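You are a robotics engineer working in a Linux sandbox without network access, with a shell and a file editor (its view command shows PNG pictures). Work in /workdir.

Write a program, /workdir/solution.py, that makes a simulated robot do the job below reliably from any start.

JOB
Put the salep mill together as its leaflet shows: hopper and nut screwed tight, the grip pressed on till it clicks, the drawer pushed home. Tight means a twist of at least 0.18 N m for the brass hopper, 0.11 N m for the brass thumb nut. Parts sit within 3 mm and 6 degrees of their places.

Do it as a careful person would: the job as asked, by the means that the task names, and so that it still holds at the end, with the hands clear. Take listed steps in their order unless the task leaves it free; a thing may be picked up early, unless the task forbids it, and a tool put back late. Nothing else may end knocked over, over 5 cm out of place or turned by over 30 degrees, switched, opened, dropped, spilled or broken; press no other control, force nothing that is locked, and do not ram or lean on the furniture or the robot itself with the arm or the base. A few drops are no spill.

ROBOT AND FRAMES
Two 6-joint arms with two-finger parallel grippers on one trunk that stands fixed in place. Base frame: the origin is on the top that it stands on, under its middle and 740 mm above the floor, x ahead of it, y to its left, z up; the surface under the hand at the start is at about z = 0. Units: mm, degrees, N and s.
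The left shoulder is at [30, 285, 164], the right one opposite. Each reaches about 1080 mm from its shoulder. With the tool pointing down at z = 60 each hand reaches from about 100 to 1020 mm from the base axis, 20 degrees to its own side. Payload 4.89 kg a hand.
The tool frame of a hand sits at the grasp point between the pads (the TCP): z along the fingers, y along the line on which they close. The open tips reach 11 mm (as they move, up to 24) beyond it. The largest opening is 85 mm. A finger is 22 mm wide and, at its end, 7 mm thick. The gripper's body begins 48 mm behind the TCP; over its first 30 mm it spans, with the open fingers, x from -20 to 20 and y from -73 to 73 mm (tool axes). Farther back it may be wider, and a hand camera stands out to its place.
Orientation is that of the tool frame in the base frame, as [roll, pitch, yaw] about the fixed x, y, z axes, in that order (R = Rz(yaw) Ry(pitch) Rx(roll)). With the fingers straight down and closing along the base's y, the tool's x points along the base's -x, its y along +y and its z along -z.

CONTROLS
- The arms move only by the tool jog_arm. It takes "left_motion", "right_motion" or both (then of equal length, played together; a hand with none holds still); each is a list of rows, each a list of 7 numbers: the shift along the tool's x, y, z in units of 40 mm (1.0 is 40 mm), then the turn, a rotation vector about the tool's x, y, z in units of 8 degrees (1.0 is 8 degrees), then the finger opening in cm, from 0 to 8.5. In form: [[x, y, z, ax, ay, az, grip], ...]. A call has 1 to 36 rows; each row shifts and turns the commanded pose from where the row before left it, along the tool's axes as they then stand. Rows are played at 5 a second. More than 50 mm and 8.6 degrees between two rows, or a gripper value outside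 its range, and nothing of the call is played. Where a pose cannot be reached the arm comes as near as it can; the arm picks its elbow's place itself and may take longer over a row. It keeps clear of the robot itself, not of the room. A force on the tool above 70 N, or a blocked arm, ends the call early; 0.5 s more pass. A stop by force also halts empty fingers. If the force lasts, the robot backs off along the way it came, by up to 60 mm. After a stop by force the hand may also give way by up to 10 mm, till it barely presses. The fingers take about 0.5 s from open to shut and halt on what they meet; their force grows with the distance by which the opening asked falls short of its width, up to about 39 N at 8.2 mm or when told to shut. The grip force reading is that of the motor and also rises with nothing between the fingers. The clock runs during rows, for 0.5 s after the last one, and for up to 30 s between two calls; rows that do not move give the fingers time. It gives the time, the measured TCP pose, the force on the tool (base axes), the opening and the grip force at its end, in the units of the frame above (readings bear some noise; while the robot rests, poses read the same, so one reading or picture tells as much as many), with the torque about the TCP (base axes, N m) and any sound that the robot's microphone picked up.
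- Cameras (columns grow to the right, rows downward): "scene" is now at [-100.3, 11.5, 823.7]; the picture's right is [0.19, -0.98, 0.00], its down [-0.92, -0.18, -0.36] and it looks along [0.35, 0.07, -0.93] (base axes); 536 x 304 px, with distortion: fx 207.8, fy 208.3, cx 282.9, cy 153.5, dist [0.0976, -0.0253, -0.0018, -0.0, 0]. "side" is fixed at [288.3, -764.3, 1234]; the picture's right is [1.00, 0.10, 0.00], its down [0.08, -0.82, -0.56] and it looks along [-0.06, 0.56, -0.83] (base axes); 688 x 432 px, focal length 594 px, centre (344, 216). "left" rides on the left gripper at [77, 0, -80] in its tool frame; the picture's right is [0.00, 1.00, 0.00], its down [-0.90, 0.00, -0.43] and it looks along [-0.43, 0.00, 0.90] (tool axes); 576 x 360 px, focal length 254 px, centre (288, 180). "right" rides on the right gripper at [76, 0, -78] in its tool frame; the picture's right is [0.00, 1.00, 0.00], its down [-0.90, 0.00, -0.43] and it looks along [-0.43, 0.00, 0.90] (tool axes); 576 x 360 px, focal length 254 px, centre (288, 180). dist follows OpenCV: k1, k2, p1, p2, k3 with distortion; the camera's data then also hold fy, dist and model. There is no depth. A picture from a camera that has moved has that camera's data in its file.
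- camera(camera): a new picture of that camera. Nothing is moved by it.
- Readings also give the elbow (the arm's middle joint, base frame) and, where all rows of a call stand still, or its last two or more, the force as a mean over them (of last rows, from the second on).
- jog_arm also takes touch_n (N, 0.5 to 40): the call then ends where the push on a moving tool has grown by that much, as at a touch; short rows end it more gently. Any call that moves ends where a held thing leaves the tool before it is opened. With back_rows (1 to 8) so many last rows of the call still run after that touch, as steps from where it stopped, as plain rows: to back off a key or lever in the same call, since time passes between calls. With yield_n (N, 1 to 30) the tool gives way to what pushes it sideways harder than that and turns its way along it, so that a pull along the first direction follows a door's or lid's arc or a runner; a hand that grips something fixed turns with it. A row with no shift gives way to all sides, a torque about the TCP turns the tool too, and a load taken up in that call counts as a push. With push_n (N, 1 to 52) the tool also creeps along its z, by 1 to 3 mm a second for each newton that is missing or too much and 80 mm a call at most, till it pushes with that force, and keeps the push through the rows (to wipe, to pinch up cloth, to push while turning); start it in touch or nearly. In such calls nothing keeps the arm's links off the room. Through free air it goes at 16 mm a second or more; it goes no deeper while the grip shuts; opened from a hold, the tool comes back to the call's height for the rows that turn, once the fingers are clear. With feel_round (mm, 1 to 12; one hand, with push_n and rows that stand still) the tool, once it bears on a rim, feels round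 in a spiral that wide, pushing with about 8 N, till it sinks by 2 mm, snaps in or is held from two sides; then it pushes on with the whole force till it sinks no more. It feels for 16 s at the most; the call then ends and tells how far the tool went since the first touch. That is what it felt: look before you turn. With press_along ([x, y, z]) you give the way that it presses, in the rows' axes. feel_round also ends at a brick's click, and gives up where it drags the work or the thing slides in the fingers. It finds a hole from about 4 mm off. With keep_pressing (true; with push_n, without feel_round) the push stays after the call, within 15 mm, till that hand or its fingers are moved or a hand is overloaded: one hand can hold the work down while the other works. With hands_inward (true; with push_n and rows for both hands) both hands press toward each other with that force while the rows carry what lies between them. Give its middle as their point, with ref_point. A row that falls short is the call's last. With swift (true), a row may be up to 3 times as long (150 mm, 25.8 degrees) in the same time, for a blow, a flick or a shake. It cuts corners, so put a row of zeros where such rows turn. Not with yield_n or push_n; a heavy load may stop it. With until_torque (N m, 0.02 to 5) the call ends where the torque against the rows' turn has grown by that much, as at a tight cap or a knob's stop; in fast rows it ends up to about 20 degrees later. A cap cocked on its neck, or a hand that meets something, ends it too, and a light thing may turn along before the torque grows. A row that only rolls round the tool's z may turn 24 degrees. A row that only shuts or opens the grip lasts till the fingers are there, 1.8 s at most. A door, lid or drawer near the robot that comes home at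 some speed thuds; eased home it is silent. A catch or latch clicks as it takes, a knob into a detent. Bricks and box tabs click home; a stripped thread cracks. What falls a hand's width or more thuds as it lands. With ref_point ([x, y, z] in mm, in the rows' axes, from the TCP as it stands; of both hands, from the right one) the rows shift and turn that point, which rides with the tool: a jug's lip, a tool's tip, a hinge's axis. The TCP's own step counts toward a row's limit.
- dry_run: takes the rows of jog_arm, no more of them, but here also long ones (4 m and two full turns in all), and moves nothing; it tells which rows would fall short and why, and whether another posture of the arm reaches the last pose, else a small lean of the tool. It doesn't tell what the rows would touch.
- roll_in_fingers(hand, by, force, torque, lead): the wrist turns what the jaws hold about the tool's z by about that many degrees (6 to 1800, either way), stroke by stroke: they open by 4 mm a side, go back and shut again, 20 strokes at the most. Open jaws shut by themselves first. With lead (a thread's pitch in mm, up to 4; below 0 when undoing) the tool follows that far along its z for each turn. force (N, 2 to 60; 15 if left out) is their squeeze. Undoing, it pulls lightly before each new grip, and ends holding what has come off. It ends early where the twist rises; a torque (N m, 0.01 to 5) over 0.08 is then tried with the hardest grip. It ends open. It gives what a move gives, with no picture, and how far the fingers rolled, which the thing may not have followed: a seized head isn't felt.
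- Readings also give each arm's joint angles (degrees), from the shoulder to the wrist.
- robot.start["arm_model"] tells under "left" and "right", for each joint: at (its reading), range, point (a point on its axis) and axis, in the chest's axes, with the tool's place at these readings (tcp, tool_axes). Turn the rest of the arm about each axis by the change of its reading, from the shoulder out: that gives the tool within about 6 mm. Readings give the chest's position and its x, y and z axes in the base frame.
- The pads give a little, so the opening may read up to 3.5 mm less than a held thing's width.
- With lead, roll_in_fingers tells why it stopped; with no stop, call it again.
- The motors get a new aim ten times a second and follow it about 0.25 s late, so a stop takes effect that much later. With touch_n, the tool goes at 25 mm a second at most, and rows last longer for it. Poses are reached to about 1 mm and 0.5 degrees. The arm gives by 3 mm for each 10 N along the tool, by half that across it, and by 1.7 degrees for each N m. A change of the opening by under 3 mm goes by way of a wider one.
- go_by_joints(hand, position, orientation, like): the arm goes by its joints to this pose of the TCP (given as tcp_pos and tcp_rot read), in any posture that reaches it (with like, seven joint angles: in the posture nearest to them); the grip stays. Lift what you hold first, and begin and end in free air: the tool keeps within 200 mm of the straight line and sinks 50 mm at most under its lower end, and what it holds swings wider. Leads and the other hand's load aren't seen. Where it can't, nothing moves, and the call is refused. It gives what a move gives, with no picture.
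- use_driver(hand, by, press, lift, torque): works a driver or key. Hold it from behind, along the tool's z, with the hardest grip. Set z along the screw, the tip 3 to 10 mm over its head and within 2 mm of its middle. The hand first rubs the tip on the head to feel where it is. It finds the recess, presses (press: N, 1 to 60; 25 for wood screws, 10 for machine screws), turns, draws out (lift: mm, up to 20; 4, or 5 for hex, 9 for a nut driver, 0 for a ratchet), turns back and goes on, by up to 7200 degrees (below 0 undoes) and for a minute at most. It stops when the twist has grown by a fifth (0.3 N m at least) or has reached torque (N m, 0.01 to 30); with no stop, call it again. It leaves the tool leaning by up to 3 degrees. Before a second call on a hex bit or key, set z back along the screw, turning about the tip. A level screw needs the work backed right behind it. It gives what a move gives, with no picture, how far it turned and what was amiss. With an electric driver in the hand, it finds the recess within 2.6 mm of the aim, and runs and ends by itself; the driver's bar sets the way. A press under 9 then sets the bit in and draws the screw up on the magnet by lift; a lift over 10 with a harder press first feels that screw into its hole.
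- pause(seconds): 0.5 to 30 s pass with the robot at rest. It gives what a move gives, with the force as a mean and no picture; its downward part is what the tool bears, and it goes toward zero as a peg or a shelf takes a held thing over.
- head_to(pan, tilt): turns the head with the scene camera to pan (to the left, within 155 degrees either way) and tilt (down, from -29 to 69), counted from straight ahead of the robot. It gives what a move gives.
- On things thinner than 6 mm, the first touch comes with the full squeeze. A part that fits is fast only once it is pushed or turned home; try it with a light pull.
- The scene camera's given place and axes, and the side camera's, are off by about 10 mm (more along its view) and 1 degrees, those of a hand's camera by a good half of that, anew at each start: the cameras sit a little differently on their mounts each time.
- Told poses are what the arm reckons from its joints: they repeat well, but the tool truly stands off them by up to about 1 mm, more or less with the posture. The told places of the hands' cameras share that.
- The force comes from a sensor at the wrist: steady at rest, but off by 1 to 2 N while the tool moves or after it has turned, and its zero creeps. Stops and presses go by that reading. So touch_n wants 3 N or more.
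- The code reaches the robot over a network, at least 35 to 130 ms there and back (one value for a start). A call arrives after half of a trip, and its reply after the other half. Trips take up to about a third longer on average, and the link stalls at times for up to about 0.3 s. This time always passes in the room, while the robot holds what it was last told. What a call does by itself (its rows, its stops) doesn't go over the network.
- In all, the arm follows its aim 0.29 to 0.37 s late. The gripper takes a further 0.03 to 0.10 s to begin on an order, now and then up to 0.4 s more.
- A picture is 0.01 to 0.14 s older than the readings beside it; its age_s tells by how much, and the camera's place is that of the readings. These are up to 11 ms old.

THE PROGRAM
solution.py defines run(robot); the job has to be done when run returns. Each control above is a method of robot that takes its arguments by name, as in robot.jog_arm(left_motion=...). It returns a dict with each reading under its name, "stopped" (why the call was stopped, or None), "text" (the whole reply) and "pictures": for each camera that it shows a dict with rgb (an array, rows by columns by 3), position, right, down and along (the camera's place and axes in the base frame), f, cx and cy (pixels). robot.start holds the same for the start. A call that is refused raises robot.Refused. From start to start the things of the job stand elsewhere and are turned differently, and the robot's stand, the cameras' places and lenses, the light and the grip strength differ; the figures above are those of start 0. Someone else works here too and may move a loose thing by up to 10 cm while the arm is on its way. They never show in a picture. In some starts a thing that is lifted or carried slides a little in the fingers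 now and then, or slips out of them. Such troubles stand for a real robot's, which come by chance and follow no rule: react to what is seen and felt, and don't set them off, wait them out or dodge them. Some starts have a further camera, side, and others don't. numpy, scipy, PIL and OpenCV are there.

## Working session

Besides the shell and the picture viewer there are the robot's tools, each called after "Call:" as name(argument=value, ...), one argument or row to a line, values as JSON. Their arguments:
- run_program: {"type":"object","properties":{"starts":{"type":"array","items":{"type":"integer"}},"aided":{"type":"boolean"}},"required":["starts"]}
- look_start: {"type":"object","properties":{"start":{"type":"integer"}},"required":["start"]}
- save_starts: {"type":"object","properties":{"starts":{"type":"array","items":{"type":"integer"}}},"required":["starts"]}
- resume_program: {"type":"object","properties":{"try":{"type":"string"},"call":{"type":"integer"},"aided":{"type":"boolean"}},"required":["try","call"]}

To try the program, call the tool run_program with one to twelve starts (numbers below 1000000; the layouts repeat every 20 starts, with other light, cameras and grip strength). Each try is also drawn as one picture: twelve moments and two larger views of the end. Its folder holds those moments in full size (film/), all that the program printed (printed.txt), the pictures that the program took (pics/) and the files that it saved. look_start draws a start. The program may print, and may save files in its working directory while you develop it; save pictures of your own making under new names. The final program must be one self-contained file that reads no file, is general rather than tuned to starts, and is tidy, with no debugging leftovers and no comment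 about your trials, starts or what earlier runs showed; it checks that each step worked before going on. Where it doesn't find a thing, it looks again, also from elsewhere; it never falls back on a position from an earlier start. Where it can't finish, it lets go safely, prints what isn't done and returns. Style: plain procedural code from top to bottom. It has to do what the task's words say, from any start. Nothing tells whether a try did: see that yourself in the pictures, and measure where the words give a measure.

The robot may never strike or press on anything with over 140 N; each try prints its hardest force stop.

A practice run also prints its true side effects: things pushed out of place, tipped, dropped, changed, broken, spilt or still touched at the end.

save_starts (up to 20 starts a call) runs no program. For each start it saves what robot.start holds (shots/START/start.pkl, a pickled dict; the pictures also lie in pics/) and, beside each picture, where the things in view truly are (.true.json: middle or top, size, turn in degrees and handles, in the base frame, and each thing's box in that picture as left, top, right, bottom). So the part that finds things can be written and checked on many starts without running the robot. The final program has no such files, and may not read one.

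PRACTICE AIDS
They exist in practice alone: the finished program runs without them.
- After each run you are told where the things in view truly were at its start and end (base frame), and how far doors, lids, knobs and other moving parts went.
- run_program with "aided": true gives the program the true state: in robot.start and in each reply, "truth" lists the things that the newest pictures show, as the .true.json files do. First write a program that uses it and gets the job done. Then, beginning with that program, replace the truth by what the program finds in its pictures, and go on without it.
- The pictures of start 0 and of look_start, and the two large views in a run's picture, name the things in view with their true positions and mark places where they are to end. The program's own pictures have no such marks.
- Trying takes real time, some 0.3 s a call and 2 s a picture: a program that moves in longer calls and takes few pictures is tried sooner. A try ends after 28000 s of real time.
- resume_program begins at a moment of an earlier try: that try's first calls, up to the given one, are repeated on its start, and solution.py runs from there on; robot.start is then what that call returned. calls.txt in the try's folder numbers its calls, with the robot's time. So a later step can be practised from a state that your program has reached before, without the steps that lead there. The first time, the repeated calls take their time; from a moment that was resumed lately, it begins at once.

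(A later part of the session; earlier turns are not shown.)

View /workdir/tmp/m.png

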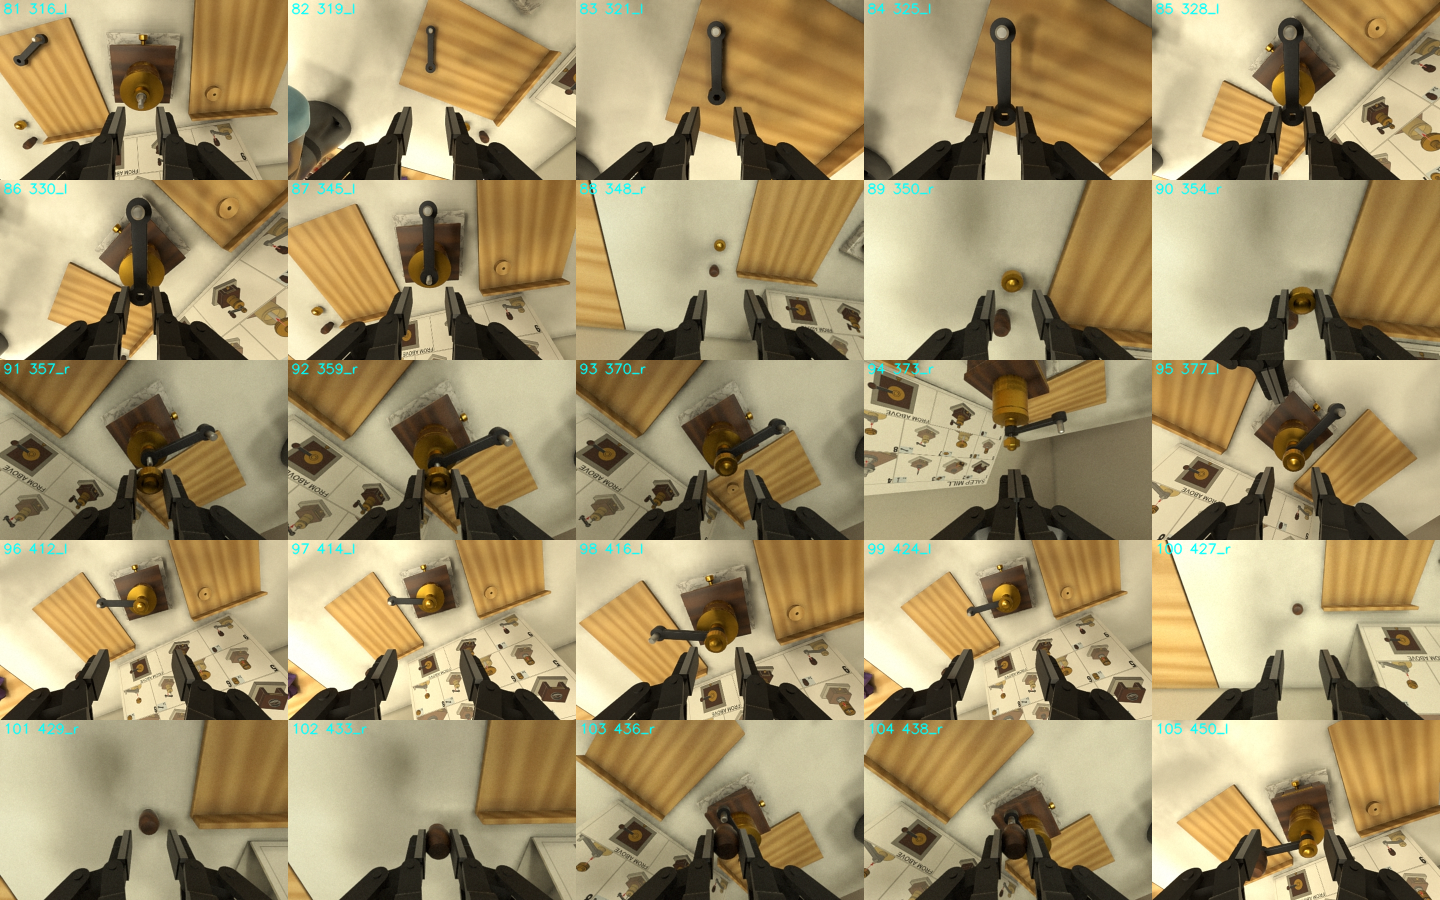

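```bash
cd /workdir; ls -la src; wc -l src/*; cat src/i_* 
```

```text
total 168
drwxr-xr-x 2 agent agent  4096 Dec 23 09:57 .
drwxr-xr-x 8 agent agent  4096 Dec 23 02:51 ..
-rw-r--r-- 1 agent agent  7694 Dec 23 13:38 a_geom.py
-rw-r--r-- 1 agent agent  4606 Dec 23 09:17 b_models.py
-rw-r--r-- 1 agent agent  2094 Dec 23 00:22 base0.py
-rw-r--r-- 1 agent agent  6293 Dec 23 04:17 c_fit.py
-rw-r--r-- 1 agent agent 19585 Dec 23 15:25 d_find.py
-rw-r--r-- 1 agent agent  7796 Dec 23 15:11 dev.py
-rw-r--r-- 1 agent agent  7001 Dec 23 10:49 e_arm.py
-rw-r--r-- 1 agent agent  5634 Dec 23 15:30 f_move.py
-rw-r--r-- 1 agent agent 11537 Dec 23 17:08 g_look.py
-rw-r--r-- 1 agent agent  9694 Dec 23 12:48 h_plan.py
-rw-r--r-- 1 agent agent 21863 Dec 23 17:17 i_skills.py
-rw-r--r-- 1 agent agent  2650 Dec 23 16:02 j_run.py
-rw-r--r-- 1 agent agent  3245 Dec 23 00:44 old_motion.py
-rw-r--r-- 1 agent agent  4354 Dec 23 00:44 test1.py
-rw-r--r-- 1 agent agent  2225 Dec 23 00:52 test2.py
-rw-r--r-- 1 agent agent  2333 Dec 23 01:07 test3.py
-rw-r--r-- 1 agent agent  2262 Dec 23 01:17 test4.py
-rw-r--r-- 1 agent agent  1034 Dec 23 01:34 test5.py
-rw-r--r-- 1 agent agent  2218 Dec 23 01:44 test6.py
-rw-r--r-- 1 agent agent  1529 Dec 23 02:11 test7.py
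   189 src/a_geom.py
    74 src/b_models.py
    54 src/base0.py
   130 src/c_fit.py
   331 src/d_find.py
   122 src/dev.py
   122 src/e_arm.py
   132 src/f_move.py
   234 src/g_look.py
   160 src/h_plan.py
   467 src/i_skills.py
    61 src/j_run.py
    80 src/old_motion.py
    77 src/test1.py
    42 src/test2.py
    39 src/test3.py
    37 src/test4.py
    21 src/test5.py
    35 src/test6.py
    26 src/test7.py
  2433 total


# ---------------------------------------------------------------- taking and putting down

def come_down(hand, goal):
    """Lower the hand to a pose, feeling for the last of the way."""
    if aims[hand][2, 3] > goal[2, 3] + 50:
        reach(hand, shift(z=aims[hand][2, 3] - goal[2, 3] - 5) @ goal, shift(z=40) @ goal, rest=0)
    reach(hand, shift(z=0.8 * (aims[hand][2, 3] - goal[2, 3])) @ goal, goal, pace=5, touch_n=6)


def take(name, hand, grasp, width):
    """Shut the hand on a thing, having looked that it is still there."""
    travel(hand, world[name] @ grasp, width + SLACK)
    if review(look(hand), name) > 12:
        raise Setback(f"the {name} or a thing near it has moved")
    goal = world[name] @ grasp
    clear = apply(world[name], THINGS[name]["point"])[:, 2].max() - apply(goal, hand_corners(width))[:, 2].min() + 15
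    if aims[hand][2, 3] > goal[2, 3] + max(clear, 35) + 15:
        reach(hand, shift(z=max(clear, 35)) @ goal)
        if follow(name, look(hand)) > 12:
            raise Setback(f"the {name} has moved")
    lost[name] = apply(world[name], THINGS[name]["middle"])
    come_down(hand, world[name] @ grasp)
    in_hand = inv(tool_pose(hand)) @ world[name]
    set_jaws(hand, 0)
    if not -4.5 < opening_of(hand) - width < 2.5:
        balked.append((hand, aims[hand]))
        raise Setback(f"the fingers missed the {name}")
    del lost[name]
    return in_hand


def pick(name, choice):
    """Take a part and lift it, first drawing it out if it reaches into the drawer's opening."""
    hand, grasp, width = choice
    held[hand] = name, take(name, hand, grasp, width), width
    x, y, z = apply(inv(world["box"]) @ world.pop(name), THINGS[name]["point"]).T
    depth = y[(np.abs(x) < 32) & (y < 40) & (z < 60)].max(initial=-52) + 52
    del seen[name]
    if depth:
        move(hand, world["box"] @ shift(y=-depth - 4) @ inv(world["box"]) @ aims[hand], pace=6)
    move(hand, shift(z=45) @ aims[hand])
    check_load(hand, look(hand))
    return hand


def check_load(hand, view):
    """Measure how the load sits in the fingers, where it may have slid or tipped between the pads."""
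    name, in_hand, width = held[hand]
    own = [dict(view, tool=np.eye(4), held=[])]
    pose, score = fit(name, in_hand, own, [0.7, 0.7, 0.4, 1.5, 0.7, 1], (4, 3, 2, 2))
    slides = [(0, 0, angle) for angle in ((-3, 0, 3) if name == "drawer" else (0,))]
    if score < FOUND or match(name, pose, own, []) < STILL:
        slides += itertools.product((-4, 0, 4), (0, 3, 7), range(-12, 13, 3))
        slides += itertools.product((-4, 0, 4), (0, 15, 24), range(-48, 49, 8))
    fits = [fit(name, shift(x, 0, 15) @ turn(y=angle) @ shift(z=z - 15) @ in_hand, own, [5, 0.7, 5, 1.5, 10, 1],
                (10, 7, 5, 3, 2, 2)) for x, z, angle in slides]
    slid, better = max(fits, key=lambda found: found[1] - apart(found[0], in_hand)[1] / 600)
    pose = slid if better > score + 0.05 else pose
    if match(name, pose, own, []) < STILL or abs(opening_of(hand) - width) > 4.5:
        raise Setback(f"the {name} sits askew in the fingers")
    held[hand] = name, pose, width


def let_go(hand):
    """Open the fingers, draw them out if one of them lies under the load, and rise clear."""
    if hand in held:
        name, in_hand, width = held.pop(hand)
        world[name] = tool_pose(hand) @ in_hand
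        set_jaws(hand, width + SLACK)
        if abs(aims[hand][2, 1]) > 0.4:
            move(hand, aims[hand] @ shift(z=-20), pace=5)
    elif jaws[hand] == 0 and opening_of(hand) > 1:
        set_jaws(hand, opening_of(hand) + SLACK)
    rise(hand)


def put_down(hand):
    """Set the load down at a free spot, as upright as the grip allows, or failing that right below the hand."""
    name, in_hand, width = held[hand]
    spots, goal = free_spots(name, aims[hand]), shift(z=-aims[hand][2, 3]) @ aims[hand]
    for lean in LEANS[name] + (180 - tilt(in_hand),):
        ways = placings(name, spots, lean, inv(in_hand), width)
        number = choose_way(hand, ways)
        if number is not None:
            goal = ways[number][0] @ inv(in_hand)
            travel(hand, goal)
            break
    move(hand, shift(z=8) @ goal, pace=5, touch_n=6)
    move(hand, shift(z=-1.5) @ goal, pace=1.5, touch_n=4)
    let_go(hand)
    lost[name] = apply(world[name], THINGS[name]["middle"])


def set_aside(name):
    """Move a part to a free spot; returns whether it could be taken."""
    search_all(name)
    choice = grasp_for_moving(name)
    if choice:
        put_down(pick(name, choice))
    return bool(choice)


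def drag_clear(name):
    """With the shut finger tips on its top, draw a part a little away from what hems it in."""
    points = apply(world[name], THINGS[name]["skin"])
    top = points[np.argmax(points[:, 2] - 0.05 * np.linalg.norm(points - points.mean(axis=0), axis=1))]
    floor = top * (1, 1, 0) + np.mgrid[-120:121:4, -120:121:4, 0:1].reshape(3, -1).T
    feet = [apply(shoulder(hand), np.c_[arc(75), np.zeros(SIDES)]) for hand in HANDS] + [np.c_[arc(60), np.zeros(SIDES)]]
    walls = cKDTree(np.vstack([cloud(around(name)), floor[ground(floor) > points[:, 2].min() + 5], *feet])[:, :2])
    step = min(arc(10, 0, 330, 12), key=lambda step: np.sum(1 / (walls.query(points[:, :2] + step)[0] + 5) ** 2))
    ways = [[shift(*share * step, 6 + pitch / 6) @ shift(*top) @ turn(z=heading(step) + yaw) @ turn(y=pitch) @ turn(z=spin) @ DOWN
             @ shift(z=-tip_reach(0)) for share in (-0.7, 1.8)] for yaw in YAWS[::3] for pitch in (0, 25, 45) for spin in (0, 180)]
    (cost, number), hand = min((best_way(judge(hand, around(name)), ways, np.eye(4), 0), hand) for hand in HANDS)
    if cost == np.inf:
        raise Setback(f"the {name} lies out of reach")
    start, end = ways[number]
    travel(hand, start, 0)
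    lost[name] = top
    come_down(hand, start)
    move(hand, shift(z=-18) @ start, pace=1.2, touch_n=3)
    move(hand, end @ inv(start) @ aims[hand], pace=2)
    rise(hand)


def get_hold(name, ways):
    """Take a part so that it can be led along one of its ways, first moving it or a neighbour if need be."""
    for hand in list(held):
        if held[hand][0] == name and held[hand][2] > THIN and choose_way(hand, at_box(ways)) is not None:
            return hand
        put_down(hand)
    for _ in range(4):
        search_all(name)
        choice = choose_grasp(name, lambda _, width: at_box(ways) if width > THIN else [])
        if choice:
            return pick(name, choice)
        if not set_aside(name):
            neighbour = in_the_way(name)
            if not (neighbour and set_aside(neighbour)):
                drag_clear(name)
    raise Setback(f"no grip on the {name} lets it be fitted")


def fetch(name, ways):
    """Bring a part to above the start of one of its ways (in the box's frame). Returns the hand and that way."""
    hand = get_hold(name, ways)
    for _ in range(3):
        number = choose_way(hand, at_box(ways))
        if number is None:
            break
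        travel(hand, world["box"] @ ways[number][0] @ inv(held[hand][1]))
        view, in_hand = look(hand), held[hand][1]
        check_load(hand, view)
        if review(dict(view, held=load_of(hand)), "box") < 12 and max(apart(in_hand, held[hand][1])) < 4:
            return hand, ways[number]
    raise Setback(f"the {name} can't be brought to its place as it is held")


# ---------------------------------------------------------------- fitting the parts

DROPS = dict(   # heights over its seat: where a part is about to meet its close fit, and where the hand leaves it
    spindle=(15, 0), ring=(13, 2.5), hopper=(14, 4.4), cover=(22, 0), crank=(24, 0), nut=(17, 6.8), grip=(21, 0))
THREADS = dict(  # pitch and twist for running a part down; then twist, step and downward push for tightening it
    hopper=(2.0, 0.07, 0.29, 1.2, 16), nut=(1.0, 0.18, 0.17, 3.0, 2))


def add_to_mill(name, seat):
    """Make a fitted part a piece of the box's shape."""
    world.pop(name, None)
    lost.pop(name, None)
    mill[name] = seat
    solids = [dict(solid, pose=place @ solid["pose"]) for part, place in mill.items() for solid in SOLIDS[part]]
    THINGS["box"] = shape(SOLIDS["box"] + solids, *GRAIN["box"])
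    sketch.cache_clear()


def sight_box(view):
    """The box's pose as closely as one picture tells it, with the arm's own small errors taken in."""
    follow("box", view)
    return fit("box", world["box"], [view], [2, 2, 0.7, 0.15, 0.15, 2], (3, 2, 2), around("box"))[0]


def rest_of_mill(name, box):
    return [("bare box", box)] + [(part, box @ place) for part, place in mill.items() if part != name]


def sight_part(name, expected, view, box):
    """A part's pose in the box's frame as a picture shows it near where it is expected, and how well that fits."""
    spread = [4, 4, 0.5, 0.5, 0.5, 4] if name == "drawer" else [0.7, 0.7, 3, 2, 2, 4]
    pose, score = fit(name, box @ expected, [view], spread, (6, 4, 3, 2, 2), rest_of_mill(name, box))
    return inv(box) @ pose, score


def sight_crank(view, box):
    """Measure the crank's pose in the box's frame, wherever it points."""
    nut, last = [("nut", box @ mill["nut"])], heading(mill["crank"][:, 0])
    found = [fit("crank", box @ SEATS["crank"] @ turn(z=last + angle) @ SAG, [view], [3, 3, 0.7, 1.5, 1.5, 4], others=nut)
             for angle in range(0, 360, 5)]
    pose, score = max(found, key=lambda one: one[1] + 0.1 * (one is found[0]))
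    if score < 0.45:
        balked.append((view["hand"], view["tool"]))
        raise Setback("the crank is not to be seen")
    pose = inv(box) @ pose
    add_to_mill("crank", SEATS["crank"] @ turn(z=heading(pose[:, 0])) @ SAG)
    return pose


def view_of_box(point):
    """A picture of a point of the box's frame."""
    views = look_at(apply(world["box"], point), 220)
    if not views:
        raise Setback("there is no room to look at the box")
    return views[0]


def work_at_box(ways, opening, hands=HANDS, other_pose=None):
    """Bring an empty hand down to the start of the easiest of some tool ways (box's frame). Returns the hand and way."""
    (cost, number), hand = min((best_way(judge(hand, around("box"), [("box", world["box"])], other_pose=other_pose),
                                         at_box(ways), np.eye(4), opening), hand) for hand in hands)
    if cost == np.inf:
        raise Setback("there is no room for the hand at the box")
    travel(hand, world["box"] @ ways[number][0], opening, alone=other_pose is None)
    if review(look(hand), "box") > 6:
        raise Setback("the box or a thing near it has moved")
    come_down(hand, world["box"] @ ways[number][0])
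    return hand, ways[number]


def make_room():
    """Clear the lane before the box: shift the box if it faces something that stays put, and move parts aside."""
    search_all("box")
    for way in itertools.islice(roomier_places(), 10):
        if max(apart(way[0], world["box"])) < 1:
            break
        choice = choose_grasp("box", lambda *_: [way])
        if choice:
            hand, in_hand = choice[0], take("box", *choice)
            lift = shift(z=2.5)
            reach(hand, lift @ aims[hand], lift @ way[0] @ inv(in_hand), way[0] @ inv(in_hand), pace=4)
            world["box"] = way[0]
            let_go(hand)
            follow("box", look(hand))
            break
    for name, pose in around("box", "drawer", "leaflet", *BOARDS):
        if lane_gap(world["box"], cloud([(name, pose)])).min() < 3:
            set_aside(name)


def slide_drawer_in():
    if not held:
        make_room()
    hand, (outside, inside) = fetch("drawer", [[shift(0, out, 1.8) @ SEATS["drawer"] for out in (-98, -46)]])
    come_down(hand, world["box"] @ outside @ inv(held[hand][1]))
    view = look(hand)
    check_load(hand, view)
    if follow("box", view) > 6:
        raise Setback("the box has moved")
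    outside, goal = (world["box"] @ pose @ inv(held[hand][1]) for pose in (outside, inside))
    for lift in (shift(), shift(z=1.6), shift(z=-1.4)):
        move(hand, lift @ outside, lift @ goal, pace=4, touch_n=5)
        if apart(tool_pose(hand), goal)[0] < 6 and move(hand, shift(z=-7) @ goal, pace=1.2, touch_n=3):
            let_go(hand)
            add_to_mill("drawer", shift(z=-1.8) @ inside)
            return
        move(hand, lift @ outside, pace=6)
    raise Setback("the drawer missed its opening")


def sight_drawer(view):
    """Measure how far the drawer stands out of the box."""
    box = sight_box(view)
    pushed, drawn = (max((sight_part("drawer", shift(y=-out) @ SEATS["drawer"], view, box) for out in outs), key=credit)
                     for outs in (range(0, 25, 5), range(25, 65, 5)))
    pose, score = max(pushed, drawn, key=lambda found: match("drawer", box @ found[0], [view], rest_of_mill("drawer", box)))
    if score < STILL:
        balked.append((view["hand"], view["tool"]))
        raise Setback("the drawer is not to be seen in the box")
    add_to_mill("drawer", pose)
    return SEATS["drawer"][1, 3] - pose[1, 3]


def push_drawer_home():
    """Push on the knob with shut fingers till the drawer is seen to be home."""
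    view, knob = view_of_box((0, -70, 39)), SEATS["drawer"] @ shift(0, -62, 11)
    for _ in range(3):
        out = sight_drawer(view)
        if out < 1.8:
            return
        ends = [knob @ turn(x=lean) @ shift(y=-half) @ turn(z=yaw) @ DOWN @ shift(z=-tip_reach(0))
                for lean in (0, 20, 35) for yaw, half in ((90, 11), (270, 11), (0, 13), (180, 13))]
        body = cloud(rest_of_mill("drawer", np.eye(4)))
        hand, (start,) = work_at_box([[shift(y=-out - 8) @ end] for end in ends
                                      if box_gaps(hand_boxes(0), apply(inv(end), body)).min() > 3], 0)
        move(hand, world["box"] @ shift(y=out + 3) @ start, pace=4, rest=0, touch_n=5)
        move(hand, world["box"] @ shift(y=out + 15) @ start, pace=1.2, touch_n=4)
        move(hand, world["box"] @ shift(y=out) @ start, rest=0)
        rise(hand)
        view = look(hand)
    raise Setback("the drawer does not go home")


def height_over(hand, seat):
    return (inv(seat) @ tool_pose(hand) @ held[hand][1])[2, 3]


def press(hand, force, *goals, **options):
    """Bear down with a force, standing still or going through some poses."""
    move(hand, *goals, rest=1 if goals else 5, push_n=force, press_along=(-aims[hand][2, :3]).tolist(), **options)
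    aims[hand] = tool_pose(hand)


def turn_till_it_drops(hand, seat, depth, strokes):
    """Bear lightly on the load and turn it to and fro about its own axis till it sinks to a depth."""
    for stroke in strokes:
        if height_over(hand, seat) < depth:
            return
        in_hand = held[hand][1]
        press(hand, 4, *(aims[hand] @ in_hand @ turn(z=angle) @ inv(in_hand) for angle in np.linspace(0, stroke, 9)[1:]))


def check_seat(name, expected, seat, rest, view):
    """See that a part stands on its seat or at most rest above it; returns how far it is turned on it."""
    centred, leeway = shift(*(seat - expected)[:2, 3]) @ expected, 4.5 if name in ("crank", "nut") else 3
    for _ in range(3):
        box = sight_box(view)
        pose, score = max((sight_part(name, start, view, box) for start in (centred, expected)), key=lambda found: found[1])
        off = inv(seat) @ pose
        if score > STILL and np.hypot(*off[:2, 3]) < leeway and off[2, 3] < 3 + rest and tilt(off) < 6:
            return heading(off[:, 0])
        balked.append((view["hand"], view["tool"]))
        view = view_of_box(apply(seat, THINGS[name]["middle"]))
    raise Setback(f"the {name} does not sit in its seat")


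def lower_into_seat(name):
    """Lower a part into its seat from above, feeling for the fit where it catches. Returns the hand, box and seat."""
    entry, rest = DROPS[name]
    sweep = (0, 70) if name == "crank" else (0,)
    hand, way = fetch(name, [[shift(z=rest) @ SEATS[name] @ turn(z=yaw + extra) for extra in sweep]
                             for yaw in ((0, 180) if name == "ring" else YAWS)])
    seat, above = shift(z=-rest) @ way[0], shift(z=entry)
    come_down(hand, above @ world["box"] @ seat @ inv(held[hand][1]))
    view, before = look(hand), world["box"]
    check_load(hand, view)
    box = sight_box(view)
    if apart(box, before)[0] > 4:
        raise Setback("the box has moved")
    if name == "grip":
        seat[:2, 3] = apply(sight_crank(dict(view, held=load_of(hand)), box), (CRANK_THROW, 0, 20))[:2]
        if apart(seat, way[0])[0] > 8:
            raise Setback("the crank has turned")
    goal, link["clicks"] = box @ seat @ inv(held[hand][1]), 0
    move(hand, above @ goal)
    settle(hand, above @ goal, held[hand][1][:3, 3])
    move(hand, shift(z=rest - 1.5) @ goal, pace=1.5, touch_n=5)
    for options in ({}, dict(feel_round=3)):
        if height_over(hand, box @ seat) > rest + (11 if name == "crank" else 2):
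            press(hand, 8, **options)
    turn_till_it_drops(hand, box @ seat, rest + 2, dict(crank=[14] * 5 + [-14] * 5, ring=[12, -12, -12]).get(name, []))
    if name != "ring":
        press(hand, 8)
    return hand, box, seat


def insert(name):
    """Put a part into its seat, let go of it and see that it stays there."""
    (hand, box, seat), rest = lower_into_seat(name), DROPS[name][1]
    if not -3.5 < height_over(hand, box @ seat) - rest < 2:
        balked.append((hand, aims[hand]))
        raise Setback(f"the {name} did not go home in its seat")
    let_go(hand)
    lost[name] = world[name][:3, 3]
    rest *= name in THREADS
    expected = inv(box) @ world[name]
    expected[2, 3] = seat[2, 3] + rest
    add_to_mill(name, shift(z=rest) @ seat @ turn(z=check_seat(name, expected, seat, rest, look(hand))))


def axis_ways(name, angles):
    """Ways for the hand to grip a fitted part from straight above and turn it clockwise by some angles."""
    (_, _, height), width, _, depths, _ = GRIPS[name][0]
    grip = shift(z=mill[name][2, 3] + height - depths[0] + tip_reach(width))
    return [[grip @ turn(z=yaw - angle) @ DOWN for angle in angles] for yaw in YAWS], width + SLACK


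def twist_tight(hand, torque, step, push):
    """Grip what lies between the fingers and turn it in small steps; returns whether it stood up to the torque."""
    idle, twists = twist_on(hand), [0.0] * 4
    set_jaws(hand, 0)
    press(hand, push)
    while len(twists) < 28 and np.median(twists[-4:]) < torque:
        move(hand, aims[hand] @ turn(z=step if twists[-1] < torque else step / 3), rest=2, push_n=push)
        twists.append(twist_on(hand) - idle)
    press(hand, 1)
    set_jaws(hand, opening_of(hand) + SLACK)
    return max(np.median(twists[-4:]), np.median(twists[-12:]) / 0.8) >= torque


def screw_tight(name, hands=HANDS, other_pose=None):
    """Run a part down its thread and tighten it. Returns the hand that did so."""
    pitch, snug, *tightening = THREADS[name]
    hand, way = work_at_box(*axis_ways(name, (0, -40, 60, 120, 180)), hands, other_pose)
    start = world["box"] @ way[0]
    lowest = start[2, 3] - (mill[name][2, 3] - SEATS[name][2, 3])
    set_jaws(hand, 0)
    if abs(opening_of(hand) - GRIPS[name][0][1]) > 4.5:
        raise Setback(f"the fingers missed the {name}")
    press(hand, 5)
    for _ in range(6):
        stopped = call("roll_in_fingers", hand=hand, by=860, force=10, torque=snug, lead=pitch)
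        aims[hand], jaws[hand] = tool_pose(hand), opening_of(hand)
        if stopped and "twist" not in stopped:
            raise Setback(f"turning the {name} failed: {stopped}")
        start[:3, 3] = *aims[hand][:2, 3], max(aims[hand][2, 3], lowest)
        mill[name] = shift(z=start[2, 3] - lowest) @ SEATS[name]
        turned = wrap(heading(start[:, 0]) - heading(aims[hand][:, 0]) - 80) + 80
        reach(hand, start @ turn(z=turned / 2), start)
        if stopped and twist_tight(hand, *tightening):
            rise(hand)
            add_to_mill(name, SEATS[name])
            return hand
    raise Setback(f"the {name} does not come tight")


def tighten_hopper():
    check_seat("hopper", SEATS["hopper"], SEATS["hopper"], 0, look(screw_tight("hopper")))


def tighten_nut():
    """Stand one hand's fingers in the crank's way, so that the spindle can't turn along, and screw the nut tight."""
    stops = [[turn(z=side + yaw - heading(world["box"][:, 0])) @ shift(CRANK_THROW, 0, 147) @ turn(y=55) @ DOWN
              @ turn(z=180) @ shift(z=6 - tip_reach(0))] for side in (90, -90) for yaw in range(-60, 61, 15)]
    holder, _ = work_at_box(stops, 0)
    park(screw_tight("nut", [OTHER[holder]], aims[holder]))
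    move(holder, aims[holder] @ shift(z=-35))
    check_seat("nut", SEATS["nut"], SEATS["nut"], 0, view_of_box((0, 0, 160)))


def swing_crank():
    """Turn the spindle forward, by its nut, till the crank points to the side as on the leaflet."""
    for within in (2, 2.5, 3, 4):
        view = view_of_box((0, 0, 175))
        angle = (heading(sight_crank(view, sight_box(view))[:, 0]) + 20) % 360 - 20
        if abs(angle) < within:
            return
        hand, way = work_at_box(*axis_ways("nut", np.linspace(0, min(angle, 270), 4)))
        set_jaws(hand, 0)
        move(hand, *(world["box"] @ pose for pose in way[1:]))
        let_go(hand)
    raise Setback("the crank does not come round to the side")


def press_grip_on():
    """Press the grip on till it clicks, and by it set the spindle upright in its play."""
    if not held:
        swing_crank()
    hand, box, seat = lower_into_seat("grip")
    if not link["clicks"] and height_over(hand, box @ seat) < 6:
        press(hand, 15)
    if not link["clicks"]:
        balked.append((hand, aims[hand]))
        raise Setback("the grip did not click home")
    (_, in_hand, _), seat[:3, 3] = held.pop(hand), SEATS["grip"][:3, 3]
    add_to_mill("grip", seat)
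    move(hand, box @ shift(-1.5, 0, 1) @ seat @ inv(in_hand), pace=1.5)
    let_go(hand)
```

```bash
cd /workdir; cat src/j_*; cat build.py
```

```text
# ---------------------------------------------------------------- the job

STEPS = [("find the parts", take_stock), ("slide the drawer in", slide_drawer_in), ("push the drawer home", push_drawer_home),
         ("stand the spindle in the box", insert, "spindle"), ("seat the ring burr", insert, "ring"),
         ("set the hopper on", insert, "hopper"), ("screw the hopper tight", tighten_hopper),
         ("put the cover on", insert, "cover"), ("put the crank on", insert, "crank"), ("set the nut on", insert, "nut"),
         ("screw the nut tight", tighten_nut), ("press the grip on", press_grip_on),
         ("see that the drawer is still home", push_drawer_home)]
TRIES, PATIENCE = 30, 2000      # the most tries and seconds for one step


def clear_hands(keep_load=False):
    """Get both hands up; where both are at the mill, the upper one leaves first."""
    upper, lower = sorted(HANDS, key=lambda hand: -aims[hand][2, 3])
    for hand in (upper, lower):
        if hand in held:
            rise(hand)
        else:
            let_go(hand)
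        park(upper)
    try:
        search("box")
    finally:
        for hand in [] if keep_load else list(held):
            put_down(hand)


def attempt(robot, step, *arguments):
    """Do a step, afresh after each setback, now and then with a new grip or a new look; returns whether it got done."""
    with_load, deadline = 0, link["readings"]["time_s"] + PATIENCE
    for count in range(TRIES):
        try:
            if count:
                clear_hands(keep_load=with_load < 3)
            step(*arguments)
            balked.clear()
            return True
        except (Setback, robot.Refused) as trouble:
            print(f"Setback: {trouble}.")
            with_load = with_load % 3 + 1 if held else 0
            if link["readings"]["time_s"] > deadline:
                break
            doubted = ("box",) * (count % 2) + PARTS * (count % 8 == 7) if step is not take_stock else ()
            lost.update({name: apply(world[name], THINGS[name]["middle"]) for name in doubted if name in world})
    return False


def run(robot):
    link.update(robot=robot, readings=robot.start, clicks=0)
    for hand in HANDS:
        aims[hand], jaws[hand] = tool_pose(hand), min(opening_of(hand), 85)
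        move(hand, shift(z=max(0, 340 - aims[hand][2, 3])) @ aims[hand], pace=30, rest=0)
    left = list(STEPS)
    while left and attempt(robot, *left[0][1:]):
        left.pop(0)
    attempt(robot, clear_hands)
    for hand in HANDS:
        attempt(robot, park, hand)
    print("Not done: " + "; ".join(step[0] for step in left) + "." if left else "The mill is put together.")
import glob,sys,pickle
s=''.join(open(f).read() for f in sorted(glob.glob('/workdir/src/[a-k]_*.py')))
a=sys.argv[1:]
if a[:1]!=['final']:
    s+=open('/workdir/src/dev.py').read()
    if len(a)>=2:
        S=pickle.load(open(glob.glob(f'/workdir/runs/{a[0]}/**/states.pkl',recursive=True)[0],'rb'))
        s+=f'RESUME={S[int(a[1])]!r}\nCOUNT={int(a[2]) if len(a)>2 else 99}\n'
    else: s+='RESUME=None\n'+(a[0]+'\n' if a else '')
open('/workdir/solution.py','w').write(s);compile(s,'solution.py','exec')
```

```bash
cd /workdir; cat src/a_geom.py src/c_fit.py; sed -n 1,60p src/g_look.py; cat runs/026_start438/pics/377_left.json
```

```text
"""Puts the salep mill together: drawer, spindle, ring burr, hopper, cover, crank, thumb nut and grip, in that order.

Things are found by laying their known outlines on the hand cameras' pictures. Each step is checked by sight, touch or
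sound and begun afresh after a setback; the steps are listed at the end of the file.
"""
import contextlib
import functools
import itertools
import re

import cv2
import numpy as np
from scipy import ndimage
from scipy.optimize import linprog
from scipy.spatial import cKDTree
from scipy.spatial.distance import cdist
from scipy.spatial.transform import Rotation

# ---------------------------------------------------------------- poses (4 x 4 matrices; mm, degrees)

UP = np.array([0.0, 0.0, 1.0])


def shift(x=0.0, y=0.0, z=0.0):
    pose = np.eye(4)
    pose[:3, 3] = x, y, z
    return pose


def turn(x=0.0, y=0.0, z=0.0):
    """The pose of a rotation vector."""
    pose = np.eye(4)
    pose[:3, :3] = cv2.Rodrigues(np.radians(np.array([x, y, z], float)))[0]
    return pose


def inv(pose):
    return np.linalg.inv(pose)


def unit(v):
    v = np.asarray(v, float)
    return v / np.maximum(np.linalg.norm(v, axis=-1, keepdims=True), 1e-9)


def apply(pose, points):
    return np.asarray(points) @ pose[:3, :3].T + pose[:3, 3]


def rotvec(pose):
    return Rotation.from_matrix(pose[:3, :3]).as_rotvec(degrees=True)


def wrap(angle, period=360.0):
    return (angle + period / 2) % period - period / 2


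def heading(v):
    return float(np.degrees(np.arctan2(v[1], v[0])))


def tilt(pose):
    return float(np.degrees(np.arccos(np.clip(pose[2, 2], -1, 1))))


def apart(one, other):
    """The distance and the angle between two poses."""
    return np.linalg.norm(one[:3, 3] - other[:3, 3]), np.linalg.norm(rotvec(inv(one) @ other))


def nudged(pose, x, about=(0, 0, 0)):
    """The pose shifted by x[:3] and turned by x[3:6] (outer axes) about one of its own points."""
    centre = apply(pose, about)
    return shift(*(centre + x[:3])) @ turn(*x[3:6]) @ shift(*-centre) @ pose


# ---------------------------------------------------------------- solids and their outlines

SIDES = 48


def in_polygon(corners, u, v):
    inside = np.zeros(u.shape, bool)
    for (u0, v0), (u1, v1) in zip(corners, np.roll(corners, -1, axis=0)):
        if v0 != v1:
            inside ^= ((v0 > v) != (v1 > v)) & (u < u0 + (v - v0) * (u1 - u0) / (v1 - v0))
    return inside


def arc(radius, first=0.0, last=360.0 - 360.0 / SIDES, count=SIDES):
    angles = np.radians(np.linspace(first, last, count))
    return radius * np.c_[np.cos(angles), np.sin(angles)]


def lathe(stuff, profile, pose=np.eye(4)):
    """A turned solid; the profile lists (radius, height) up the outside and down the inside."""
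    profile = np.array(profile, float)
    rings = np.array([np.c_[arc(max(r, 1e-3)), np.full(SIDES, z)] for r, z in profile])
    return dict(stuff=stuff, pose=pose, rings=rings,
                inside=lambda p: in_polygon(profile, np.hypot(p[:, 0], p[:, 1]), p[:, 2]))


def prism(stuff, corners, low, high, pose=np.eye(4)):
    """An outline (counter-clockwise) drawn up from one height to another."""
    corners = np.array(corners, float)
    side = unit(np.roll(corners, -1, axis=0) - corners)
    inset = corners + 1e-2 * (side + np.roll(side, 1, axis=0)) @ [[0, 1], [-1, 0]]
    rings = np.array([np.c_[c, np.full(len(c), z)]
                      for c, z in ((inset, low), (corners, low), (corners, high), (inset, high))])
    return dict(stuff=stuff, pose=pose, rings=rings, capped=True,
                inside=lambda p: in_polygon(corners, p[:, 0], p[:, 1]) & (p[:, 2] >= low) & (p[:, 2] < high))


def block(stuff, x0, x1, y0, y1, low, high):
    return prism(stuff, [(x0, y0), (x1, y0), (x1, y1), (x0, y1)], low, high)


def tray(outer, inner):
    """A block with another taken out of its top."""
    return dict(outer, rings=np.vstack([outer["rings"][:3], inner["rings"][2::-1]]),
                inside=lambda p: outer["inside"](p) & ~inner["inside"](p))


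def edges_of(solid, gap):
    """Points along a solid's edges, each with its direction and the normals of its two faces."""
    a = apply(solid["pose"], solid["rings"])
    b, c = np.roll(a, -1, axis=1), np.roll(a, -1, axis=0)
    normal = unit(np.cross(np.roll(c, -1, axis=1) - a, c - b))
    real = np.ptp(a, axis=1).max(axis=1) > 0.1
    if solid.get("capped"):
        real[[0, -1]] = False
    rows = []
    for i in np.flatnonzero(real):
        walked = 0.0
        for j in range(a.shape[1]):
            length = np.linalg.norm(b[i, j] - a[i, j])
            count = int((walked + length) / gap + 0.37) - int(walked / gap + 0.37)
            walked += length
            sides = [(b[i, j], normal[i - 1, j], count)]
            if real[(i + 1) % len(real)]:
                sides.append((c[i, j], normal[i, j - 1], int(np.linalg.norm(c[i, j] - a[i, j]) / gap + 0.37)))
            for end, other, count in sides:
                rows += [(a[i, j] + (k + 0.5) / count * (end - a[i, j]), end - a[i, j], normal[i, j], other)
                         for k in range(count)]
    return rows


def shape(solids, gap, cell):
    """All that is needed to look for a thing and to keep clear of it."""
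    point, along, one, other = map(np.array, zip(*[row for s in solids for row in edges_of(s, gap)]))
    corners = np.vstack([apply(s["pose"], s["rings"].reshape(-1, 3)) for s in solids])
    low, high = corners.min(axis=0), corners.max(axis=0)
    origin = low - 2.5 * cell
    size = np.ceil((high - low) / cell).astype(int) + 6
    stuff = np.zeros(size, np.uint8)
    for s in solids:
        own = apply(s["pose"], s["rings"].reshape(-1, 3))
        span = tuple(slice(int(a), int(b) + 2) for a, b in zip((own.min(axis=0) - origin) / cell,
                                                               (own.max(axis=0) - origin) / cell))
        centres = origin + cell * np.mgrid[span].reshape(3, -1).T
        stuff[span][s["inside"](apply(inv(s["pose"]), centres)).reshape(stuff[span].shape)] = s["stuff"]
    core = ndimage.binary_erosion(stuff > 0)
    skin = np.argwhere((stuff > 0) & ~core)
    skin = skin[np.unique((skin * cell / (2 * gap)).astype(int), axis=0, return_index=True)[1]]
    return dict(point=point, along=unit(along), one=one, other=other, sharp=(one * other).sum(axis=1) < 0.8,
                core=core, origin=origin, cell=cell, middle=(low + high) / 2,
                radius=np.linalg.norm(corners - (low + high) / 2, axis=1).max(),
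                skin=origin + cell * skin, stuff=stuff[tuple(skin.T)])


def hidden(thing, points, eye):
    """Which points the thing hides from the eye (all in its own frame)."""
    start, ray = (points - thing["origin"]) / thing["cell"] + 0.5, unit(eye - points) + 1e-9
    one, other = -start / ray, (thing["core"].shape - start) / ray
    enter, leave = np.maximum(np.minimum(one, other).max(axis=1), 1 / min(thing["cell"], 1)), np.maximum(one, other).min(axis=1)
    near = leave > enter
    if near.any():
        steps = np.minimum(enter[near, None] + np.arange(0, (leave - enter).max(), 2.5), leave[near, None])
        index = [(start[near, k, None] + ray[near, k, None] * steps).astype(np.int32) for k in range(3)]
        near[near] = thing["core"].ravel()[np.ravel_multi_index(index, thing["core"].shape, mode="clip")].any(axis=1)
    return near


def outline(thing, eye):
    """The numbers of the edge points that show from the eye."""
    ray = eye - thing["point"]
    one, other = (thing["one"] * ray).sum(axis=1) > 0, (thing["other"] * ray).sum(axis=1) > 0
    shown = np.flatnonzero((one != other) | (thing["sharp"] & one))
    return shown[~hidden(thing, thing["point"][shown], eye)]


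# ---------------------------------------------------------------- fitting outlines to the hand cameras' pictures

HANDS = ("left", "right")
NOMINAL_MOUNT = shift(77, 0, -80) @ turn(0, -25.52, 0) @ turn(0, 0, 90)
OPPONENT = np.array([[1 / 3, 1.5, 0], [1 / 3, -1.5, 1], [1 / 3, 0, -1]], np.float32)
mounts = {hand: NOMINAL_MOUNT for hand in HANDS}


def camera_pose(view):
    return view["tool"] @ mounts[view["hand"]]


def project(view, in_camera, points):
    q = apply(in_camera, points)
    return q[..., :2] / np.maximum(q[..., 2:], 1.0) * view["f"] + view["centre"]


def sample(image, uv, how=cv2.INTER_LINEAR):
    uv = uv.astype(np.float32)
    return cv2.remap(image, uv[..., 0], uv[..., 1], how, borderMode=cv2.BORDER_REPLICATE)


def in_sight(view, in_camera, points, blockers):
    """Which points lie in the picture with no arm and no blocker (thing, pose in the camera's frame) before them."""
    uv, rays, balls = project(view, in_camera, points), apply(in_camera, points), view["arms"]
    along = np.clip(unit(rays) @ balls[:, :3].T, 0, np.linalg.norm(rays, axis=1, keepdims=True))
    missed = np.linalg.norm(along[..., None] * unit(rays)[:, None] - balls[:, :3], axis=2) > balls[:, 3]
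    free = (uv > 3).all(axis=1) & (uv < 2 * view["centre"] - 3).all(axis=1) & missed.all(axis=1)
    for thing, pose in blockers:
        back = inv(pose)
        free[free] = ~hidden(thing, apply(back @ in_camera, points[free]), back[:3, 3])
    return free


def blockers_of(view, others=()):
    """The fingers, what they hold and the given (name, pose) things, as the camera sees them."""
    in_tool = [("finger", pose) for pose in pad_poses(view["opening"])] + view["held"]
    return ([(THINGS[name], inv(mounts[view["hand"]]) @ pose) for name, pose in in_tool]
            + [(THINGS[name], inv(camera_pose(view)) @ pose) for name, pose in others])


def shown_edges(view, in_camera, thing, blockers):
    shown = outline(thing, inv(in_camera)[:3, 3])
    return shown[in_sight(view, in_camera, thing["point"][shown], blockers)]


def edge_normals(view, in_camera, thing, shown):
    uv = project(view, in_camera, thing["point"][shown])
    ahead = project(view, in_camera, thing["point"][shown] + 0.01 * thing["along"][shown])
    return uv, unit((ahead - uv)[:, ::-1] * [1, -1])


def nearest_edges(view, uv, normal, reach):
    """For each point: how many pixels off along its normal the likeliest edge is, and how plain it is (0 to 1)."""
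    steps = np.arange(-reach - 1, reach + 1.01, 0.5)
    line = uv[:, None] + steps[:, None] * normal[:, None]
    across = (normal[:, ::-1] * [1, -1])[:, None]
    colours = sum(sample(view["image"], line + k * across, cv2.INTER_CUBIC) for k in (-1, 0, 1))
    slope = np.linalg.norm((colours[:, 2:] - colours[:, :-2]) / colours.mean(axis=1, keepdims=True) @ OPPONENT, axis=2)
    slope = ndimage.gaussian_filter1d(slope, 0.8, axis=1)
    before, here, after = slope[:, :-2], slope[:, 1:-1], slope[:, 2:]
    plain = ((here >= before) & (here > after)) * here ** 2 / (here ** 2 + 0.05 ** 2)
    offset = steps[2:-2] + 0.25 * (before - after) / np.minimum(before - 2 * here + after, -1e-9)
    best = np.arange(len(uv)), (plain * np.sqrt(here) * np.exp(-2 * (steps[2:-2] / reach) ** 2)).argmax(axis=1)
    return np.where(plain[best] > 0, offset[best], 0), plain[best]


def met(offset, plain):
    return plain * np.exp(-(offset / 0.9) ** 2)


def align(sights, spread, reaches):
    """Find the numbers x, expected within +-spread, that lay outlines on the pictures' edges.

    A sight is (thing, view, blockers, place); place(x) is the thing's pose in the camera's frame.
    Returns x and, for each sight, the share of its outline that met an edge and its number of points.
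    """
    x, stiffness = np.zeros(len(spread)), 4 / np.square(spread)
    shown, result = [None] * len(sights), np.zeros((len(sights), 2))
    for k, reach in enumerate(reaches):
        rows = []
        for i, (thing, view, blockers, place) in enumerate(sights):
            pose = place(x)
            if k in (0, len(reaches) // 2):
                shown[i] = shown_edges(view, pose, thing, blockers)
            if len(shown[i]) < 5:
                result[i] = 0
                continue
            uv, normal = edge_normals(view, pose, thing, shown[i])
            offset, plain = nearest_edges(view, uv, normal, reach)
            slopes = [((project(view, place(x + step), thing["point"][shown[i]]) - uv) * normal).sum(axis=1) * 1e3
                      for step in 1e-3 * np.eye(len(x))]
            rows.append(np.column_stack(slopes + [offset, plain]))
            result[i] = met(offset, plain).mean(), len(plain)
        if not rows:
            break
        rows = np.vstack(rows)
        slopes, offset, plain = rows[:, :-2], rows[:, -2], rows[:, -1]
        step = np.zeros(len(x))
        for _ in range(5):
            weight = plain / (1 + ((offset - slopes @ step) / max(0.4, reach / 4)) ** 2)
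            step = np.linalg.solve(slopes.T @ (slopes * weight[:, None]) + np.diag(stiffness),
                                   slopes.T @ (weight * offset) - stiffness * x)
        x = x + step
    return x, result


def fit(name, pose, views, spread, reaches=(6, 4, 3, 2, 2), others=()):
    """Refine a thing's pose (spread: of its shift and turn, base axes). Returns it and how well it fits."""
    thing = THINGS[name]
    sights = [(thing, view, blockers_of(view, others),
               lambda x, back=inv(camera_pose(view)): back @ nudged(pose, x, thing["middle"])) for view in views]
    x, result = align(sights, spread, reaches)
    return nudged(pose, x, thing["middle"]), result[:, 0] @ result[:, 1] / (result[:, 1].sum() + 5)


def fit_mount(hand, box, views):
    """Refine how the camera sits on the hand, from the box seen from several sides. Returns the box and its fits."""
    old = mounts[hand]

    def mount(x):
        return old @ shift(*x[:3]) @ turn(*x[3:6])

    sights = [(THINGS["box"], view, blockers_of(view),
               lambda x, tool=view["tool"]: inv(tool @ mount(x)) @ nudged(box, x[6:])) for view in views]
    x, result = align(sights, [3, 3, 5, 0.5, 0.5, 0.5, 10, 10, 0.01, 0.01, 0.01, 5], (10, 8, 6, 4, 3, 2, 2, 2))
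    mounts[hand] = mount(x)
    return nudged(box, x[6:]), result[:, 0]


# ---------------------------------------------------------------- looking

SURVEYS = ([(430, 330, -70), (280, 260, -30), (280, 160, 30), (280, 260, 120)],     # x, y and yaw of the left hand
           [(360, 330, 60), (440, 220, 100), (280, 160, 90), (280, 160, -120)])
SLANTS = (0, -25)
LENS = dict(f=253.5, centre=np.array([287.5, 179.5]))


def view_from(hand, tool, opening):
    """What is known of a hand camera's picture before it is taken."""
    view = dict(LENS, hand=hand, tool=tool, opening=opening, held=load_of(hand), clues={})
    balls = np.vstack(arm_links(hand, tool)[:3] + arm_links(OTHER[hand], aims[OTHER[hand]])[:3] + [CAMERA_POST[:4]])
    balls = balls[balls[:, 2] < 260]
    return dict(view, arms=np.c_[apply(inv(camera_pose(view)), balls[:, :3]), balls[:, 3]])


def look(hand):
    picture = link["robot"].camera(camera=hand)["pictures"][hand]
    return dict(view_from(hand, tool_pose(hand), opening_of(hand)), image=picture["rgb"].astype(np.float32) + 12,
                f=picture["f"], centre=np.array([picture["cx"], picture["cy"]]) - 0.5)


def staleness(hand, pose, tried):
    """How near a pose is to (hand, pose) places that have been tried."""
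    return sum(4 * np.exp(-np.sum(np.divide(apart(pose, place), (60, 40)))) for who, place in tried if who == hand)


def look_at(point, distance, earlier=(), but=(), slant=0):
    """Take a picture of a point from where nothing hides it, and from elsewhere than the earlier views."""
    points = point + np.vstack([np.c_[arc(18, count=6, last=300), np.zeros(6)], np.zeros(3)])
    tried, choices = balked + [(view["hand"], view["tool"]) for view in earlier], []
    for hand in HANDS:
        room = surroundings(hand, around())
        for yaw, pitch in itertools.product(range(0, 360, 30), SLANTS):
            pose = shift(*point) @ turn(z=yaw) @ turn(y=pitch) @ DOWN @ shift(0.26 * distance - 77, 0, 80 - distance)
            view = view_from(hand, raised(pose, 60, load_of(hand)), 60)
            shown = in_sight(view, inv(camera_pose(view)), points, blockers_of(view, around(*but))).mean()
            choices.append((strain(hand, view["tool"], 60, room) + staleness(hand, view["tool"], tried)
                            + 2 * (hand in held) + (pitch != slant) - 8 * shown, hand, pose))
    cost, hand, pose = min(choices, key=lambda choice: choice[0])
    if cost == np.inf:
        return []
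    travel(hand, pose, 60)
    return [look(hand)]


def survey(stations):
    views = []
    for hand, (x, y, yaw) in itertools.product(HANDS[::-1], stations):
        travel(hand, shift(x, y * SIDE[hand], 300) @ turn(z=yaw * SIDE[hand]) @ DOWN, 60)
        views.append(look(hand))
    return views


def spot(name, views, near):
    """The likeliest pose of a thing, upright or else fallen over, and its match."""
    upright = locate(name, views, near)
    return best_of([upright, locate(name, views, near, FALLEN.get(name, []) if upright[1] < SURE else [])])
{"position": [269.5, 59.8, 295.7], "right": [-0.5278, 0.8493, 0.0026], "down": [0.7663, 0.4749, 0.4327], "along": [0.3662, 0.2304, -0.9016], "f": 253.5, "cx": 288.0, "cy": 180.0, "age_s": 0.032}
```

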